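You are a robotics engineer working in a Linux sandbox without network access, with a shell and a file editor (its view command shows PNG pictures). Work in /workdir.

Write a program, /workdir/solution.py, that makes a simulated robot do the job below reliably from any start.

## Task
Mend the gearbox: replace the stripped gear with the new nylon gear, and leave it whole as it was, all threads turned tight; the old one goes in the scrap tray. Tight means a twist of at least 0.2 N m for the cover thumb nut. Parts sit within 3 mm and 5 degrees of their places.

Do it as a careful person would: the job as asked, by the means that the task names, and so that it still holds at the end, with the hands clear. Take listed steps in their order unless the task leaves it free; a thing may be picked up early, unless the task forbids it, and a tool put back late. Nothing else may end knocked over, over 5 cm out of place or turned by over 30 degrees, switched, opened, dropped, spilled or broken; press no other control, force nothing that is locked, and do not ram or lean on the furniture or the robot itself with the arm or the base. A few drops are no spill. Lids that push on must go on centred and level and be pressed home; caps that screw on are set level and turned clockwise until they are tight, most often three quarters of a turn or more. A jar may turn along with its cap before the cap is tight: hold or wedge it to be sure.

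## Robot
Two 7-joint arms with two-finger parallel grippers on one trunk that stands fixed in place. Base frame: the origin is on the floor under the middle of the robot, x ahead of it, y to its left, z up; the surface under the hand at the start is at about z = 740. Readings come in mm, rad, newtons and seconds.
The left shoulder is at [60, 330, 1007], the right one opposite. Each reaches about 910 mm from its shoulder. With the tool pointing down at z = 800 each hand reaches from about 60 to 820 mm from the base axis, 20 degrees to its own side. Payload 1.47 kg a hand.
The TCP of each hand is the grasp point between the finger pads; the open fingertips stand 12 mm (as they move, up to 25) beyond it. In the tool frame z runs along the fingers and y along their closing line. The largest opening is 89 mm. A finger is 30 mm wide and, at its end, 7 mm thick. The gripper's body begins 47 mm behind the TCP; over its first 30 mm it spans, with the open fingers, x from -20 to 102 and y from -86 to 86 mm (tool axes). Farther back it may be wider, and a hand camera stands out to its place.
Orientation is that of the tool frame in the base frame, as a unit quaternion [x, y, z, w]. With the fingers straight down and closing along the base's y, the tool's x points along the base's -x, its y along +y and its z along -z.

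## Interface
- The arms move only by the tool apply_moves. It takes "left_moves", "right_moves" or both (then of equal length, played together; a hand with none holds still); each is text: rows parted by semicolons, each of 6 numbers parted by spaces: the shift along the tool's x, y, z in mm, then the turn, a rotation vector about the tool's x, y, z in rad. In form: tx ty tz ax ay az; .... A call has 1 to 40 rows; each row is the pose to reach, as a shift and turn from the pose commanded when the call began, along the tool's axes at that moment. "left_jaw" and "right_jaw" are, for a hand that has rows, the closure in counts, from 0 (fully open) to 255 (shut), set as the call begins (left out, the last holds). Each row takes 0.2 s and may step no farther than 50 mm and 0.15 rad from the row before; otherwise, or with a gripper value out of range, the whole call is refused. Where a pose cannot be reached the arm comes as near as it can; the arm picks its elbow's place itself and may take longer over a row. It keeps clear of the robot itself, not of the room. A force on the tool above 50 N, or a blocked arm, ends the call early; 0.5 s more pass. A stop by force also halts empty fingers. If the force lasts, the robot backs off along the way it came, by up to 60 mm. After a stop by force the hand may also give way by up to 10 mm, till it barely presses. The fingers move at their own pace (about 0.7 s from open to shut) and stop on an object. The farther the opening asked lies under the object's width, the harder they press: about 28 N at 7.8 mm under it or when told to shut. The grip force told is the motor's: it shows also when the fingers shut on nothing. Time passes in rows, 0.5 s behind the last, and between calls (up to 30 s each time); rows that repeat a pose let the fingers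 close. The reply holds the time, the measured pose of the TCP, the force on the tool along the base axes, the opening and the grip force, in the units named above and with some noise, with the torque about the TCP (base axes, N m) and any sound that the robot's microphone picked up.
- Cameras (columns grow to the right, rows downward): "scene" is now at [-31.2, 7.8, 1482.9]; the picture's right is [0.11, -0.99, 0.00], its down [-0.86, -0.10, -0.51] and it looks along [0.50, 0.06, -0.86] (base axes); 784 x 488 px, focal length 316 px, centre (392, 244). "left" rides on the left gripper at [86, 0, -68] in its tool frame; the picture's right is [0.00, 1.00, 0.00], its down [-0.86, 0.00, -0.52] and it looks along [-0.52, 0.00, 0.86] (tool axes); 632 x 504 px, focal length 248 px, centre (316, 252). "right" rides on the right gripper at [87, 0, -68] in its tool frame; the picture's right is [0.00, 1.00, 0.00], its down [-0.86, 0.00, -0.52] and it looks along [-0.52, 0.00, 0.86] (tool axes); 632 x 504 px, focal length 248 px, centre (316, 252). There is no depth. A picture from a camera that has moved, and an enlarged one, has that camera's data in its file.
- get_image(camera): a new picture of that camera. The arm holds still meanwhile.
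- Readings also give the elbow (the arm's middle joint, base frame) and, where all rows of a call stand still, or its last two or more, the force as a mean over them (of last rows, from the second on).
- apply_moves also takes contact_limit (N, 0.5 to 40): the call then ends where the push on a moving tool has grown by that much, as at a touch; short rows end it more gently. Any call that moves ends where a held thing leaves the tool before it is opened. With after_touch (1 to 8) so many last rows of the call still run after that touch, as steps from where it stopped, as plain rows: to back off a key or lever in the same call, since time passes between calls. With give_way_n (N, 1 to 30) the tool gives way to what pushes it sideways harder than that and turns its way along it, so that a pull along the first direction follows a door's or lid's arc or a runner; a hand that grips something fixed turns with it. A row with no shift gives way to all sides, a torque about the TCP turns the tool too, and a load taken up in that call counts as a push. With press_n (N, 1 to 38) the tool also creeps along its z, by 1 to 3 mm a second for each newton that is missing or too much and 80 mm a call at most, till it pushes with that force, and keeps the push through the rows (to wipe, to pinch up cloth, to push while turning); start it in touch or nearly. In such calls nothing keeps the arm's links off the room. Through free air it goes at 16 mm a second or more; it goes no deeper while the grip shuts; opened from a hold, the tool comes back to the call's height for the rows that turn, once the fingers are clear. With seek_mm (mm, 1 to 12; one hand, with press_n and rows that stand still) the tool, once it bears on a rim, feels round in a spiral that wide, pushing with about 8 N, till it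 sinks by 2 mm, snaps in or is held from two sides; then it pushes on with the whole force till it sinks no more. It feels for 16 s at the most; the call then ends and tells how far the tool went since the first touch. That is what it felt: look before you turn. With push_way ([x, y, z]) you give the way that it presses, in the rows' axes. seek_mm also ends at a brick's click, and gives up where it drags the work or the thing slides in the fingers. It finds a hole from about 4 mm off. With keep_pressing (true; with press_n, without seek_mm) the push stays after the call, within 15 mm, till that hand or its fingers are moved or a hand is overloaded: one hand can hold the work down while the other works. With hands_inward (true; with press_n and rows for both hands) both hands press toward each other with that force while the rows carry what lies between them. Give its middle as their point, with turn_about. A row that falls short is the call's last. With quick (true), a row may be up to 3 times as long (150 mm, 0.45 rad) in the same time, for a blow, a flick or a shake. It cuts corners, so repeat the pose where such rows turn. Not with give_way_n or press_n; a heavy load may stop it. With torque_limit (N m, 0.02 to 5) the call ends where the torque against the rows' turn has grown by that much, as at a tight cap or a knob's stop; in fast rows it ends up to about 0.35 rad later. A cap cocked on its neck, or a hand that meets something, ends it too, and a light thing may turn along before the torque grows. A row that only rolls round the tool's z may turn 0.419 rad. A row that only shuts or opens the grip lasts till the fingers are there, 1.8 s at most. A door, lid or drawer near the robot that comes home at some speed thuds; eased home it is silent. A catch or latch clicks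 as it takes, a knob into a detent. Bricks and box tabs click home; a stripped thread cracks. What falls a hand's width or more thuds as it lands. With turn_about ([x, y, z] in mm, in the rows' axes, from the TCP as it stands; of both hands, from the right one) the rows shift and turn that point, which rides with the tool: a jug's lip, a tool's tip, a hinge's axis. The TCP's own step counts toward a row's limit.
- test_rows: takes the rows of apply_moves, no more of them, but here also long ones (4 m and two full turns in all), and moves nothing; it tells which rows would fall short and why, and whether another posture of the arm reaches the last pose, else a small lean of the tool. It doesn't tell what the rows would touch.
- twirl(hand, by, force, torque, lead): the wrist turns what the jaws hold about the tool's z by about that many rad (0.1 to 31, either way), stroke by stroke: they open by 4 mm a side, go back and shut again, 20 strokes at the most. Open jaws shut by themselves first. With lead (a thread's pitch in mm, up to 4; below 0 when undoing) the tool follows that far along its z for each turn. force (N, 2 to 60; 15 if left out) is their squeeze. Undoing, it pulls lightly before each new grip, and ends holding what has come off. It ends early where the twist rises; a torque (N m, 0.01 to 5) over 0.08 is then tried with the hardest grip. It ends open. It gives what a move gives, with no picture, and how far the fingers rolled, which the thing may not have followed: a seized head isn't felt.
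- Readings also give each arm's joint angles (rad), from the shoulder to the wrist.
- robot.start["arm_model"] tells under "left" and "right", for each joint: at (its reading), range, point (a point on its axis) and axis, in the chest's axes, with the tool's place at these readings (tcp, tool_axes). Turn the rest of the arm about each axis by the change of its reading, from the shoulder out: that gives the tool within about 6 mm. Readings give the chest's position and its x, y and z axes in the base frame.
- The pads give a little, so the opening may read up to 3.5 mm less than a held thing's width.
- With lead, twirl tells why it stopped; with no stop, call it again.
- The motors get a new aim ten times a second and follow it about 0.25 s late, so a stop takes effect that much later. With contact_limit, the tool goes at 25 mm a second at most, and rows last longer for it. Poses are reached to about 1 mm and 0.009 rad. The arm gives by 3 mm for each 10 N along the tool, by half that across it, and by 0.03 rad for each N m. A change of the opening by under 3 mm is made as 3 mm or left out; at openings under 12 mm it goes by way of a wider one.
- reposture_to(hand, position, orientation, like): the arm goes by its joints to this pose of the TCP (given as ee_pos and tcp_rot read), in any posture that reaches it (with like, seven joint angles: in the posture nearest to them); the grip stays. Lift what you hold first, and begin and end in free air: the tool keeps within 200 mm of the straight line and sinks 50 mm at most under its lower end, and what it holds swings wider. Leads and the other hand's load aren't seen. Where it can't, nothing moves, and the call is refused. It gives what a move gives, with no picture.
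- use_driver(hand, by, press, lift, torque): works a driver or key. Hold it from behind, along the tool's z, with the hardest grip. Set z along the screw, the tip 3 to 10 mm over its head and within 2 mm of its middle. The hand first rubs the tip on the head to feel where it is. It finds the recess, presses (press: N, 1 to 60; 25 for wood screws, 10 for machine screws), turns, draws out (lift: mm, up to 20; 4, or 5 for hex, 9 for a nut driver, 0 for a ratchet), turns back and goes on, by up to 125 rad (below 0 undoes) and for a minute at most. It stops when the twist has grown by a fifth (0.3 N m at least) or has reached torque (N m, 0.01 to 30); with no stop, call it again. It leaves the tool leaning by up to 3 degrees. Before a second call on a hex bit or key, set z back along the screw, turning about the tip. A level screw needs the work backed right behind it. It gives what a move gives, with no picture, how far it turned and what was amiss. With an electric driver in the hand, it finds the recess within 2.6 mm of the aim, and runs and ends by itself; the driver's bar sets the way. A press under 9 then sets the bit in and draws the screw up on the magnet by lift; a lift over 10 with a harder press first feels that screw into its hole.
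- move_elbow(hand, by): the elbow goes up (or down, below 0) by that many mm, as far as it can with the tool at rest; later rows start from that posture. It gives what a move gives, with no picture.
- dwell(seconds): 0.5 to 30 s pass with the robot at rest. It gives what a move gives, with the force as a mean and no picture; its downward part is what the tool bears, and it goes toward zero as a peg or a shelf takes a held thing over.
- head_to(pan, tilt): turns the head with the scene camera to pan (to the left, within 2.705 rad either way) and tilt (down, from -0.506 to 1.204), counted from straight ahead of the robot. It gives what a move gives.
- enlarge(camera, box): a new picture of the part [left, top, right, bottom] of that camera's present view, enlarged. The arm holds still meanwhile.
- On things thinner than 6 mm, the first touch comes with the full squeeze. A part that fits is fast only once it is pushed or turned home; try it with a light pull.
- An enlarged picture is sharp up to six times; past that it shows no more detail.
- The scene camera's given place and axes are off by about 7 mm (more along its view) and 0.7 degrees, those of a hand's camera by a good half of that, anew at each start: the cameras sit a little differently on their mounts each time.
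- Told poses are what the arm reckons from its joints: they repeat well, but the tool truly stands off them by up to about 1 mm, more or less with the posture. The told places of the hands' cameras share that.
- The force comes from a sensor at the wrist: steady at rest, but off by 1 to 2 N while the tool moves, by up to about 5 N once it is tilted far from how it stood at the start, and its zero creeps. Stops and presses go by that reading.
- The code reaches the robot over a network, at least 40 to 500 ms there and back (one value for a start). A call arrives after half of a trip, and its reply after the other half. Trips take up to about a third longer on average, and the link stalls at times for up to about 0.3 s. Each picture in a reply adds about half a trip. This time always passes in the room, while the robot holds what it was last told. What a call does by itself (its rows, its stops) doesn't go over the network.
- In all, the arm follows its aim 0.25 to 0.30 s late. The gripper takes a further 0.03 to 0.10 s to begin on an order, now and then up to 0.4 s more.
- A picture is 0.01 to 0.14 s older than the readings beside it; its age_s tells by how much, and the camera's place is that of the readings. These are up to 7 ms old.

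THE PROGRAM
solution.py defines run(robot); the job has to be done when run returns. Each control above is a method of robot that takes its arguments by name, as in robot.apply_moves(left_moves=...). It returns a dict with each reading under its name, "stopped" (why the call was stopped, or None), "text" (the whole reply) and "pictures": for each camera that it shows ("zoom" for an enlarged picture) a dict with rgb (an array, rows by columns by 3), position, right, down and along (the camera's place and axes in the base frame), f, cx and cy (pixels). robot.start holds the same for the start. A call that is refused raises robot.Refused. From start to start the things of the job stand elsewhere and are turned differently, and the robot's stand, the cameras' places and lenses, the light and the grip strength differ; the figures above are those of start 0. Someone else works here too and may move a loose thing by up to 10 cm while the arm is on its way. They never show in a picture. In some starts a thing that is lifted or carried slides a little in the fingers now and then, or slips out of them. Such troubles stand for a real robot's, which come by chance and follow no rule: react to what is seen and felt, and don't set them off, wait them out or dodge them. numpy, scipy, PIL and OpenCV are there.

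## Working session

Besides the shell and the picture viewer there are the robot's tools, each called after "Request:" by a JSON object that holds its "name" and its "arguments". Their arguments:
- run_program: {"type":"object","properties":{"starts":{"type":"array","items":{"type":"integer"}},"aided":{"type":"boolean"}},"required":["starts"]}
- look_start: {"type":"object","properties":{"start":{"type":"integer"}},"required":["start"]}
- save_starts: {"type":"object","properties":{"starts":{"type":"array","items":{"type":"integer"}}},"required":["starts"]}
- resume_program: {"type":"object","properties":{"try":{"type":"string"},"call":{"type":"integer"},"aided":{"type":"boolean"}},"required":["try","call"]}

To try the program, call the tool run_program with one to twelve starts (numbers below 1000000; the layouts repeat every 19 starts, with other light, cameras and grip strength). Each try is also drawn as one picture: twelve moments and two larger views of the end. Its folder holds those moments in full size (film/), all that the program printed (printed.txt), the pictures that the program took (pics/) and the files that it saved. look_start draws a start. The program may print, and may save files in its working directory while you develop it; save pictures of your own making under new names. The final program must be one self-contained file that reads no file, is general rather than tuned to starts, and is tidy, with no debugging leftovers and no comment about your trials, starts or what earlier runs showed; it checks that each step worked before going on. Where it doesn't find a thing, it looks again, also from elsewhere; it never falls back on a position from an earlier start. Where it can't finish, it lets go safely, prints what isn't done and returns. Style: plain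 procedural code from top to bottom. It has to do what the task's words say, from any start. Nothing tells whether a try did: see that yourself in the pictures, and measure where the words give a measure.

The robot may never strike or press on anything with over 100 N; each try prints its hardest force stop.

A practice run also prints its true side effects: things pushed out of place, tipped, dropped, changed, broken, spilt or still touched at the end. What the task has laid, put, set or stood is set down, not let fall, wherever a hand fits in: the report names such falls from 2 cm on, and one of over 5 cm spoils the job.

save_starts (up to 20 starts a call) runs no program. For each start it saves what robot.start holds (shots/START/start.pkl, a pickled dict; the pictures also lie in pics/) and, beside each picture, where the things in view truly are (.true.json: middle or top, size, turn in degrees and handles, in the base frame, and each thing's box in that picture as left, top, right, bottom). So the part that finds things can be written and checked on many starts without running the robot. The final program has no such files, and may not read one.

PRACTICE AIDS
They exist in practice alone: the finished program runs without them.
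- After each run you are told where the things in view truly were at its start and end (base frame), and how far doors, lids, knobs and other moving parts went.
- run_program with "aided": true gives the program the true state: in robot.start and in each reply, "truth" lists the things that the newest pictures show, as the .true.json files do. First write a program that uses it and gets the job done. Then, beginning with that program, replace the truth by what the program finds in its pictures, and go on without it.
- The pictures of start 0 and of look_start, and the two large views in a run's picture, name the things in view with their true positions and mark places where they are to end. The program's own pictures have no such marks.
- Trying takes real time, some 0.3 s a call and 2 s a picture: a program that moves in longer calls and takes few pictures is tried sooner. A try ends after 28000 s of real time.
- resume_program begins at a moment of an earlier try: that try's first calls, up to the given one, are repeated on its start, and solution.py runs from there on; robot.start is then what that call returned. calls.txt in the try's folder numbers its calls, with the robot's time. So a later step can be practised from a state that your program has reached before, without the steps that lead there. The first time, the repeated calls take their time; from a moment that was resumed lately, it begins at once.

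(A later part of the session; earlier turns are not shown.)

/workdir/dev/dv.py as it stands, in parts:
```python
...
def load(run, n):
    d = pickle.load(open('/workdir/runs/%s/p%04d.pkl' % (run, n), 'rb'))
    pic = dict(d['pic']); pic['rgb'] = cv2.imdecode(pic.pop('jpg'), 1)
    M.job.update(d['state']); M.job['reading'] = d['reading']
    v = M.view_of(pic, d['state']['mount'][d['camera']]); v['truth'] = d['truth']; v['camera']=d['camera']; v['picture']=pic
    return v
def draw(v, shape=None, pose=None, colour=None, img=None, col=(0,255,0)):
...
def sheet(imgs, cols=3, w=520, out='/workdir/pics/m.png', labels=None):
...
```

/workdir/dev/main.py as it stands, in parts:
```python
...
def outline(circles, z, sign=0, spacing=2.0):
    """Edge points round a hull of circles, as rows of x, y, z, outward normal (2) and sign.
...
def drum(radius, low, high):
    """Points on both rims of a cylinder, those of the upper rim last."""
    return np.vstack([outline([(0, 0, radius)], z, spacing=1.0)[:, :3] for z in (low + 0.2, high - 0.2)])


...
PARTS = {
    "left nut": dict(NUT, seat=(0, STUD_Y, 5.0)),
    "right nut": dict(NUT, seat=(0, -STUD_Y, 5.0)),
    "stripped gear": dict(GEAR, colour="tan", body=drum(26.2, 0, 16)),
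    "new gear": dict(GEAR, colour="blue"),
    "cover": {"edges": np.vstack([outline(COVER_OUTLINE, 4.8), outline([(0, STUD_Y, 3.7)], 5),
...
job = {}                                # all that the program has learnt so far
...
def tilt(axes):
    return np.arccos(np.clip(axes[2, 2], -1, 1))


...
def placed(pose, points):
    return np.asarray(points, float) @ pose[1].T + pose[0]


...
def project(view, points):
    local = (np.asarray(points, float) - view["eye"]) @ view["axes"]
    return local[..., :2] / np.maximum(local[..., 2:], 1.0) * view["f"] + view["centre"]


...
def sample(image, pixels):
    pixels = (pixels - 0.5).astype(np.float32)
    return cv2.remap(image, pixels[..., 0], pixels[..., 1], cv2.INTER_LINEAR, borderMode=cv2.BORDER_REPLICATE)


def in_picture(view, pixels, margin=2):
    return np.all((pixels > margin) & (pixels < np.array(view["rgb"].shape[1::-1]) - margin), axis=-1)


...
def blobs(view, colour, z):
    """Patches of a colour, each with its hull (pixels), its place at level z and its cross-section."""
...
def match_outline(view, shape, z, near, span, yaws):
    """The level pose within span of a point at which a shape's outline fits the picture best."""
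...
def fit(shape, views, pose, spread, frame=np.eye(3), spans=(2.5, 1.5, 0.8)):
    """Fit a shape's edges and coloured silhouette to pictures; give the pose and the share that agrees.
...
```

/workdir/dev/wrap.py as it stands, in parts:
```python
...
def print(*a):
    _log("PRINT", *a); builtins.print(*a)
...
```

```bash
cd /workdir && cat > dev/afterdrop.py <<'E'
import sys,re,glob; sys.path.insert(0,'/workdir/dev')
from dv import *
ims=[];labs=[]
for spec in sys.argv[1:]:
    run,k=spec.split(':'); k=int(k)
    L=open('/workdir/runs/%s/log.txt'%run).read().split('\nDROP')[k]
    ns=[int(x) for x in re.findall(r'#(\d+) enlarge',L)][:2]
    for n in ns: ims.append(draw(load(run,n))); labs.append('%s %d'%(run[4:],n))
sheet(ims,cols=4,w=400,labels=labs)
E
python3 dev/afterdrop.py 018_start10:1 018_start11:1 018_start11:3 018_start13:3 018_start15:3 018_start3:3 018_start6:1 018_start7:2; grep -n "not in the tray" -B12 runs/018_start16/log.txt | cut -c1-170
```

```text
208-#147 get_image left
209-      TRUE stripped gear [570.0, 219.0, 850.0] yaw -86.0 tilt 0 [836.0, 864.0]
210-    tray_in -> ([553.2 208.4 749. ] yaw 0.1 tilt 0.0)
211-#148 apply l t560 [553.8, 208.7, 870.5] h3 F [0.6, 0.4, -0.4] w 24.0 g 27.6 el [176, 296]   
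212-#149 apply l t561 [553.9, 208.9, 833.1] h3 F [0.5, 0.5, -0.4] w 24.0 g 28.2 el [191, 290]   
213-#150 apply l t566 [554.0, 208.1, 796.4] h3 F [1.0, 0.6, 0.5] w 24.0 g 28.1 el [210, 286] {'contact_limit': 3} stopped in row 18 (left hand): the force on the tool cha
214-#151 apply l t567 [554.0, 208.1, 796.4] h3 F [0.9, 0.5, 0.4] w 36.8 g 0.1 el [210, 286] {'left_jaw': 149}  
215-#152 apply l t568 [552.9, 208.0, 851.2] h3 F [0.6, 0.4, 0.4] w 36.8 g 0.0 el [183, 295]   
216-#153 apply l t569 [577.9, 209.4, 879.2] h3 F [0.6, 0.8, 0.2] w 36.8 g 0.1 el [191, 295]   
217-#154 get_image left
218-      TRUE stripped gear [554.0, 209.0, 767.0] yaw -87.0 tilt 0 [753.0, 781.0]
219-    tray_in -> ([553.4 208.2 749. ] yaw 0.0 tilt 0.0)
220:PRINT Trying again: the stripped gear is not in the tray
```

View /workdir/pics/m.png

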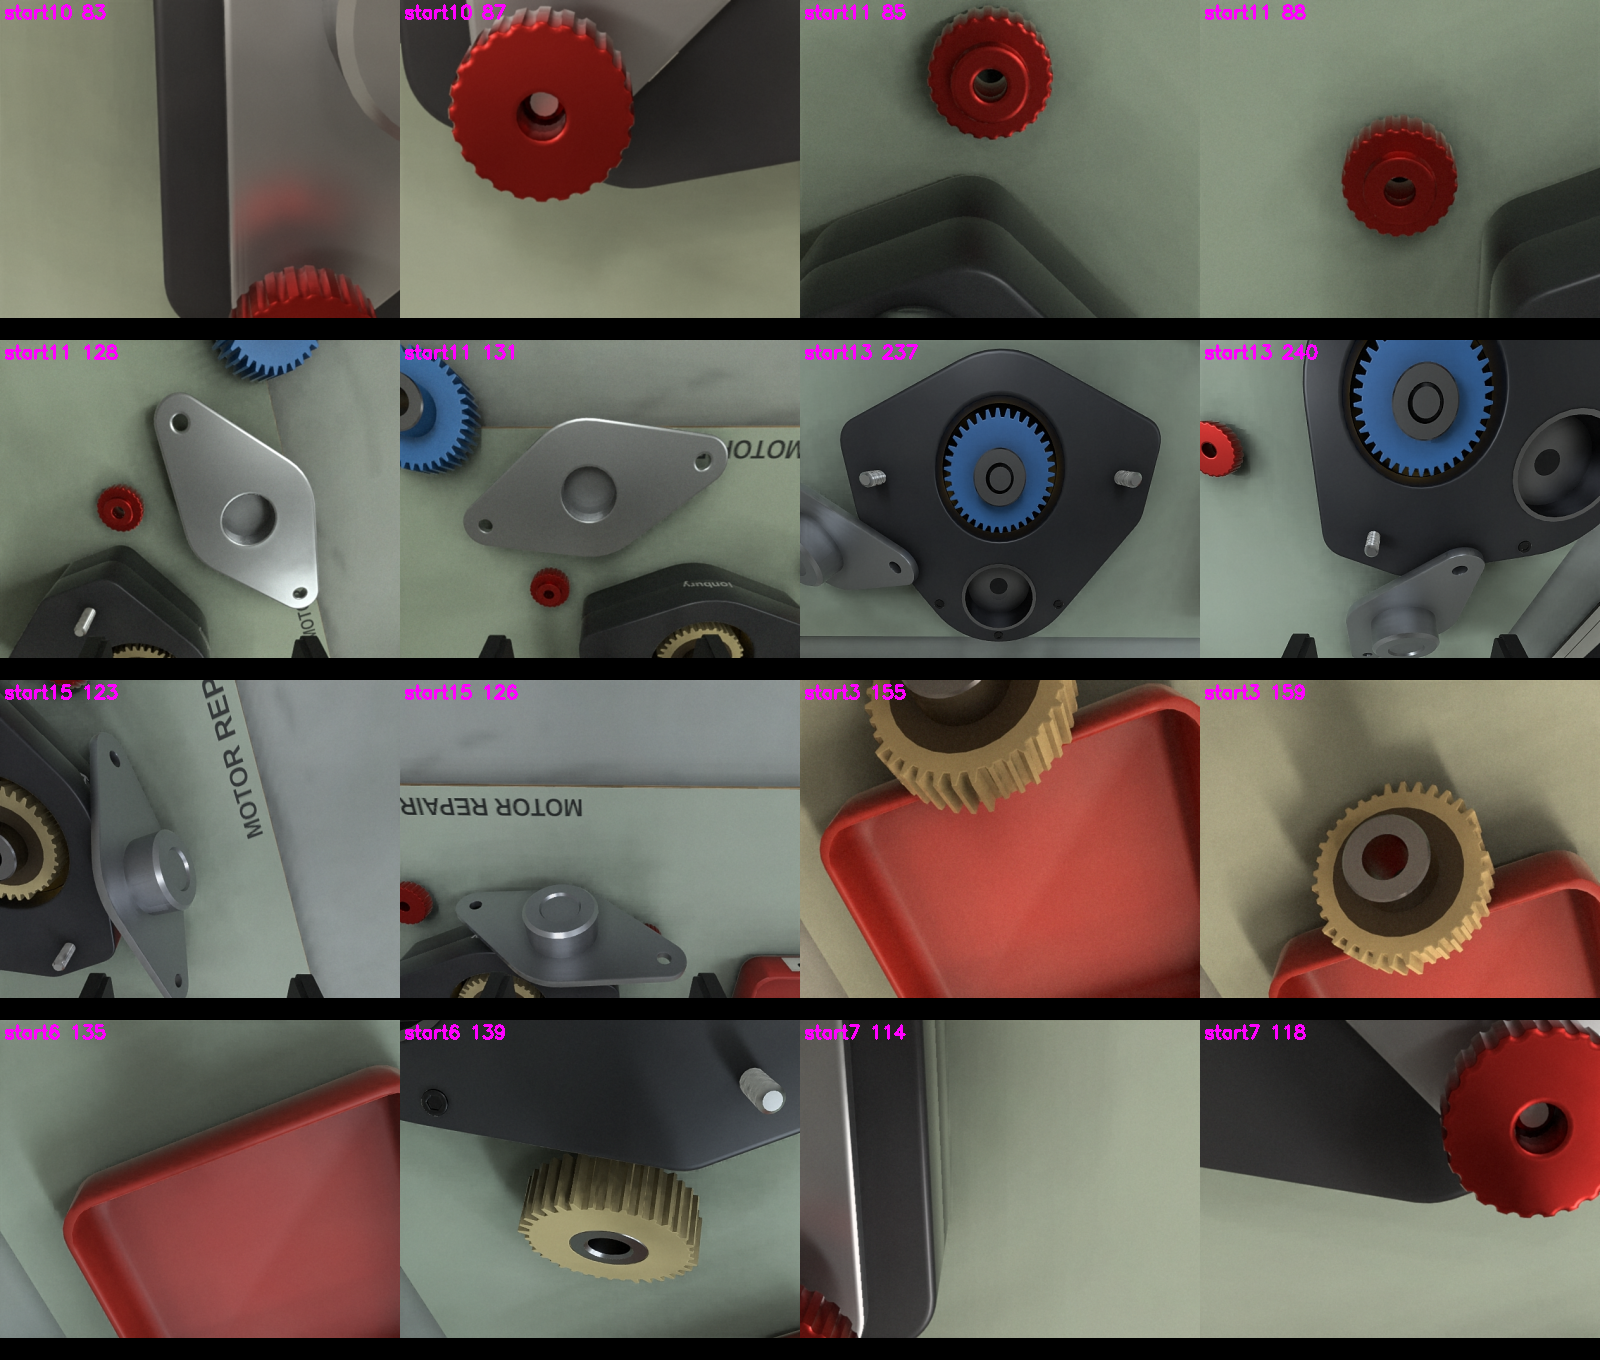

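```bash
cd /workdir && python3 - <<'E'
import sys; sys.path.insert(0,'dev')
from dv import *
ims=[draw(load('018_start16',154),colour='tan'),draw(load('018_start16',172),colour='tan'),draw(load('018_start3',159),colour='tan')]
sheet(ims,cols=3,w=530)
v=load('018_start16',154)
print([(b['place'].round(),round(b['area'])) for b in M.blobs(v,'tan',765)])
p=M.project(v,np.array([[554+22,209,769],[554-22,209,769],[554,209+22,769],[554,209+40,753],[554,209+70,749]])).astype(int)
print([v['rgb'][y,x].tolist() for x,y in p])
E
```

```text
[]
[[149, 141, 109], [162, 156, 120], [155, 146, 113], [90, 36, 35], [124, 136, 127]]
```

View /workdir/pics/m.png

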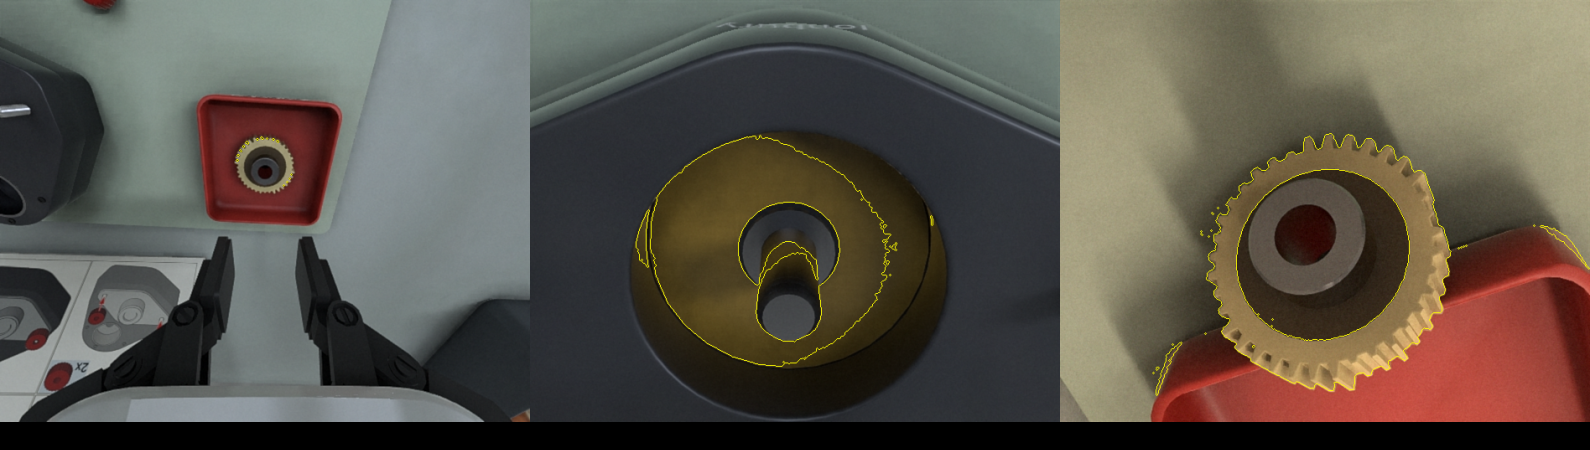

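```bash
cd /workdir && cat > dev/t6.py <<'E'
import sys,re,glob,json,pickle; sys.path.insert(0,'/workdir/dev')
from dv import *
def col(v,pts):
    px=M.project(v,pts); ok=M.in_picture(v,px)
    if ok.sum()<8: return None
    return np.median(M.sample(v['rgb'].astype(np.float32),px[ok][None])[0],0)
g=np.array([(x,y,0) for x in range(-110,111,10) for y in range(-280,281,10) if abs(y)>90 and not(y>150 and x>-30)],float)
for run in sorted(glob.glob('runs/01[468]_start*')):
    run=run[5:]; L=open('runs/%s/log.txt'%run).read()
    res={}
    for n in [int(x) for x in re.findall(r'#(\d+) (?:get_image|enlarge)',L)]:
        v=load(run,n)
        if 'board' not in M.job or 'tray' not in M.job and v['camera']!='scene': continue
        b=col(v,g+M.job['board'][0])
        r=res.setdefault(v['camera'],{'board':[],'tan':[]})
        if b is not None and v['f']<600: r['board'].append(b)
        for t in v['truth'] or []:
            if t['name']=='stripped gear' and t['tilt']<3 and t['centre'][2]<770:
                c=col(v,M.outline([(0,0,22.5)],2)[:,:3]+t['centre'])
                if c is not None: r['tan'].append(c)
    o=[]
    for cam,r in res.items():
        if r['board']:
            B=np.array(r['board']); b=np.median(B/B[:,1:2],0)
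            s='%s B%d %.2f %.2f(±%.3f)'%(cam[0],np.median(B[:,1]),b[0],b[2],(B[:,0]/B[:,2]).std())
            if r['tan']:
                t=r['tan'][-1]/b; s+=' T %.2f %.2f'%(t[0]/t[1],t[2]/t[1])
            o.append(s)
    print(run,' | '.join(o))
E
python3 dev/t6.py
```

```text
014_start0 s B143 0.91 0.86(±0.000) | r B143 0.95 0.86(±0.005) | l B139 0.95 0.86(±0.002) T 1.16 0.84
014_start11 r B118 0.91 0.88(±0.005) | l B130 0.91 0.85(±0.004) T 1.18 0.82 | s B120 0.94 0.83(±0.000)
014_start14 r B135 0.88 0.92(±0.003) | l B139 0.92 0.91(±0.003) T 1.17 0.83 | s B122 0.90 0.93(±0.000)
014_start2 l B147 0.94 0.85(±0.006) T 1.19 0.82 | r B134 0.93 0.86(±0.005) | s B126 0.88 0.88(±0.000)
014_start4 l B134 0.95 0.83(±0.015) | r B121 0.91 0.84(±0.015) | s B120 0.93 0.84(±0.000)
014_start5 r B139 1.00 0.85(±0.010) T 1.18 0.86 | l B133 0.95 0.86(±0.009) T 1.16 0.82 | s B141 0.95 0.86(±0.000)
016_start1 r B169 0.94 0.86(±0.013) | l B154 0.97 0.85(±0.008) T 1.16 0.83 | s B149 0.95 0.85(±0.000)
016_start10 l B133 0.97 0.84(±0.012) T 1.16 0.85 | s B170 0.99 0.83(±0.001) | r B128 0.98 0.83(±0.006)
016_start11 r B124 0.91 0.88(±0.007) | l B128 0.92 0.85(±0.003) T 1.18 0.82 | s B120 0.94 0.83(±0.000)
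016_start12 r B114 0.94 0.86(±0.022) | l B133 0.98 0.85(±0.033) T 1.17 0.82 | s B143 0.96 0.84(±0.000)
016_start13 r B132 0.90 0.90(±0.005) | s B153 0.91 0.88(±0.000) | l B144 0.95 0.87(±0.006) T 1.17 0.81
016_start3 r B123 0.98 0.83(±0.006) | l B154 1.03 0.81(±0.008) T 1.17 0.82 | s B131 0.95 0.83(±0.000)
016_start4 l B131 0.95 0.83(±0.007) T 1.18 0.81 | r B114 0.92 0.84(±0.034) | s B119 0.93 0.84(±0.000)
016_start5 r B142 1.00 0.85(±0.009) | l B137 0.95 0.87(±0.006) T 1.17 0.83 | s B141 0.95 0.86(±0.000)
016_start6 r B137 0.92 0.87(±0.007) | l B159 0.90 0.91(±0.010) | s B136 0.92 0.87(±0.000)
016_start7 s B136 0.92 0.86(±0.003) | l B151 0.96 0.87(±0.007) T 1.17 0.81 | r B173 0.97 0.85(±0.006)
016_start8 r B126 0.94 0.84(±0.015) | l B147 0.92 0.88(±0.005) T 1.18 0.82 | s B130 0.93 0.87(±0.000)
016_start9 r B128 0.91 0.84(±0.006) | l B127 0.93 0.86(±0.004) T 1.17 0.82 | s B129 0.94 0.86(±0.000)
018_start10 l B157 0.98 0.86(±0.006) | r B152 0.98 0.84(±0.009) | s B163 0.99 0.83(±0.001)
018_start11 r B132 0.91 0.88(±0.006) | l B127 0.91 0.86(±0.023) | s B125 0.94 0.83(±0.002)
018_start13 r B135 0.90 0.90(±0.009) T 1.27 1.06 | l B147 0.95 0.87(±0.007) T 1.17 0.83 | s B154 0.91 0.88(±0.002) T 1.19 0.87
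018_start15 r B142 0.93 0.91(±0.008) | l B140 0.92 0.93(±0.005) | s B129 1.02 0.86(±0.001)
018_start16 r B140 0.96 0.82(±0.007) | l B141 0.90 0.94(±0.005) T 1.23 0.86 | s B125 0.94 0.82(±0.002) T 2.08 0.85
018_start3 r B131 0.98 0.83(±0.006) | l B158 1.03 0.81(±0.011) | s B130 0.95 0.83(±0.001)
018_start6 r B144 0.92 0.88(±0.012) | l B159 0.90 0.91(±0.004) | s B138 0.92 0.87(±0.000)
018_start7 l B150 0.96 0.87(±0.005) | r B154 0.97 0.85(±0.010) | s B137 0.91 0.86(±0.001)
```

```bash
cd /workdir && cat > dev/t7.py <<'E'
import sys; sys.path.insert(0,'/workdir/dev')
from dv import *
def rect(v,pose,z,half,res):
    x,y=np.mgrid[-half:half:res,-half:half:res]
    px=M.project(v,M.placed(pose,np.dstack([x,y,np.full(x.shape,z)])))
    return M.sample(v['rgb'],px)
def radial(v,pose,z,rmax):
    r=np.arange(0.5,rmax,0.1); a=np.linspace(0,2*np.pi,90)
    P=np.dstack([r[:,None]*np.cos(a),r[:,None]*np.sin(a),np.full((len(r),90),z)])
    im=M.sample(v['rgb'].astype(np.float32),M.project(v,M.placed(pose,P)))
    g=np.gradient(im,axis=0); s=np.median(np.linalg.norm(g,axis=2),1)*10; sg=np.median(g.sum(2),1)
    return [(round(r[i],1),int(s[i]),int(np.sign(sg[i]))) for i in range(1,len(r)-1) if s[i]>s[i-1] and s[i]>=s[i+1] and s[i]>8]
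ims=[]
vs=[load('018_start11',n) for n in (85,88)]
sh=dict(M.NUT,edges=M.outline([(0,0,3.4)],0,1),body=M.drum(12.73,14,4))
c=M.job['case'][0]*[1,1,0]
p,s=M.fit(sh,vs,(c+[-29,-94,763],M.DOWN),(5,5,3,0,0,0)); print(p[0],s)
for v in vs: print(radial(v,p,0,10)); ims.append(rect(v,p,0,15,0.075)[...,::-1])
vs=[load('018_start11',n) for n in (128,131)]
sh=dict(M.PARTS['cover'],edges=np.vstack([M.outline(M.COVER_OUTLINE,0.2),M.outline([(0,58,3.7)],0),M.outline([(0,-58,3.7)],0)]))
p0,sc=M.match_outline(vs[1],M.PARTS['cover'],767,c+[-95,-67,0],25,np.radians(np.arange(0,180,3))); print(p0[0],sc)
p,s=M.fit(sh,vs,(p0[0]+[0,0,5],p0[1]@M.DOWN),(5,5,3,.1,.1,.1)); print(p[0],s,np.degrees(M.tilt(p[1])))
for v in vs: print(radial(v,p,0,25)); ims.append(rect(v,p,0,75,0.375)[...,::-1])
import re
L=open('runs/018_start6/log.txt').read().split('\nDROP')[1]
ns=[int(x) for x in re.findall(r'#(\d+) enlarge',L)]; print(ns, re.findall(r'measure.*',L))
vs=[load('018_start6',n) for n in ns[-2:]]
ims+= [draw(v,colour='tan') for v in vs]
sheet(ims,cols=6,w=266)
E
python3 dev/t7.py
```

```text
[ 385.48597927 -153.78804803  763.38196232] 0.9722222222222222
[(np.float64(0.6), 44, -1), (np.float64(1.1), 17, -1), (np.float64(1.3), 18, -1), (np.float64(1.5), 18, -1), (np.float64(1.8), 18, -1), (np.float64(2.1), 20, -1), (np.float64(2.3), 20, 1), (np.float64(2.6), 29, 1), (np.float64(3.4), 168, 1), (np.float64(4.1), 48, -1), (np.float64(4.3), 47, -1), (np.float64(5.0), 15, -1), (np.float64(5.4), 14, 1), (np.float64(5.6), 13, -1), (np.float64(5.8), 13, 1), (np.float64(6.0), 13, 1), (np.float64(6.4), 15, 1), (np.float64(7.1), 46, 1), (np.float64(7.8), 103, -1), (np.float64(8.5), 21, -1), (np.float64(8.7), 22, 1), (np.float64(9.0), 19, 1), (np.float64(9.5), 14, 1)]
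[(np.float64(0.8), 15, 1), (np.float64(1.1), 14, 1), (np.float64(1.6), 16, 1), (np.float64(2.1), 29, -1), (np.float64(2.5), 27, -1), (np.float64(3.5), 155, 1), (np.float64(4.3), 13, -1), (np.float64(4.6), 12, -1), (np.float64(5.1), 14, 1), (np.float64(5.3), 12, 1), (np.float64(5.5), 12, -1), (np.float64(5.7), 12, 1), (np.float64(6.0), 12, -1), (np.float64(6.3), 13, 1), (np.float64(6.5), 13, 1), (np.float64(7.6), 26, 1), (np.float64(7.9), 47, -1), (np.float64(8.9), 16, 1), (np.float64(9.2), 16, -1), (np.float64(9.4), 17, -1), (np.float64(9.6), 15, 1)]
[ 318.43902934 -125.33673491  767.        ] 0.59371585
[ 319.65796797 -126.32979221  771.55612542] 0.7833333333333333 179.6445513328747
[(np.float64(1.5), 11, -1), (np.float64(1.8), 11, -1), (np.float64(3.1), 8, 1), (np.float64(4.4), 9, -1), (np.float64(5.1), 10, -1), (np.float64(5.3), 10, -1), (np.float64(5.5), 9, -1), (np.float64(5.8), 9, -1), (np.float64(6.0), 9, -1), (np.float64(6.5), 10, -1), (np.float64(6.9), 10, -1), (np.float64(7.2), 11, -1), (np.float64(7.6), 10, -1), (np.float64(7.8), 10, -1), (np.float64(8.0), 9, -1), (np.float64(8.2), 9, -1), (np.float64(8.4), 9, -1), (np.float64(8.6), 9, -1), (np.float64(8.9), 10, -1), (np.float64(9.4), 11, -1), (np.float64(9.9), 9, -1), (np.float64(10.3), 10, -1), (np.float64(10.6), 9, -1), (np.float64(10.8), 9, -1), (np.float64(11.0), 9, -1), (np.float64(11.2), 9, -1), (np.float64(11.6), 9, -1), (np.float64(11.9), 9, -1), (np.float64(12.4), 9, 1), (np.float64(12.7), 9, 1), (np.float64(12.9), 9, 1), (np.float64(14.2), 170, 1), (np.float64(15.2), 133, -1), (np.float64(16.2), 11, -1), (np.float64(16.6), 10, -1), (np.float64(16.9), 10, -1), (np.float64(17.1), 9, -1), (np.float64(17.6), 8, -1), (np.float64(17.9), 8, -1)]
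[(np.float64(1.2), 8, -1), (np.float64(1.5), 8, 1), (np.float64(2.5), 9, -1), (np.float64(4.4), 9, -1), (np.float64(4.8), 8, -1), (np.float64(5.8), 9, -1), (np.float64(6.0), 8, -1), (np.float64(6.3), 8, -1), (np.float64(7.0), 9, -1), (np.float64(7.3), 9, -1), (np.float64(7.8), 8, -1), (np.float64(8.0), 8, -1), (np.float64(8.2), 9, -1), (np.float64(8.4), 9, -1), (np.float64(8.6), 8, -1), (np.float64(8.8), 8, -1), (np.float64(9.4), 11, -1), (np.float64(9.8), 12, -1), (np.float64(10.2), 11, -1), (np.float64(10.5), 11, -1), (np.float64(10.8), 12, -1), (np.float64(11.0), 13, -1), (np.float64(11.5), 17, -1), (np.float64(12.3), 15, -1), (np.float64(12.6), 13, -1), (np.float64(13.0), 14, -1), (np.float64(13.2), 14, -1), (np.float64(13.4), 15, -1), (np.float64(14.1), 123, 1), (np.float64(15.1), 32, -1), (np.float64(20.6), 8, 1), (np.float64(22.5), 8, 1)]
[135, 139, 142] ['measure left stripped gear -> None', 'measure left stripped gear -> ([461.6  88.5 785.1] yaw -142.0 tilt 141.1)']
```

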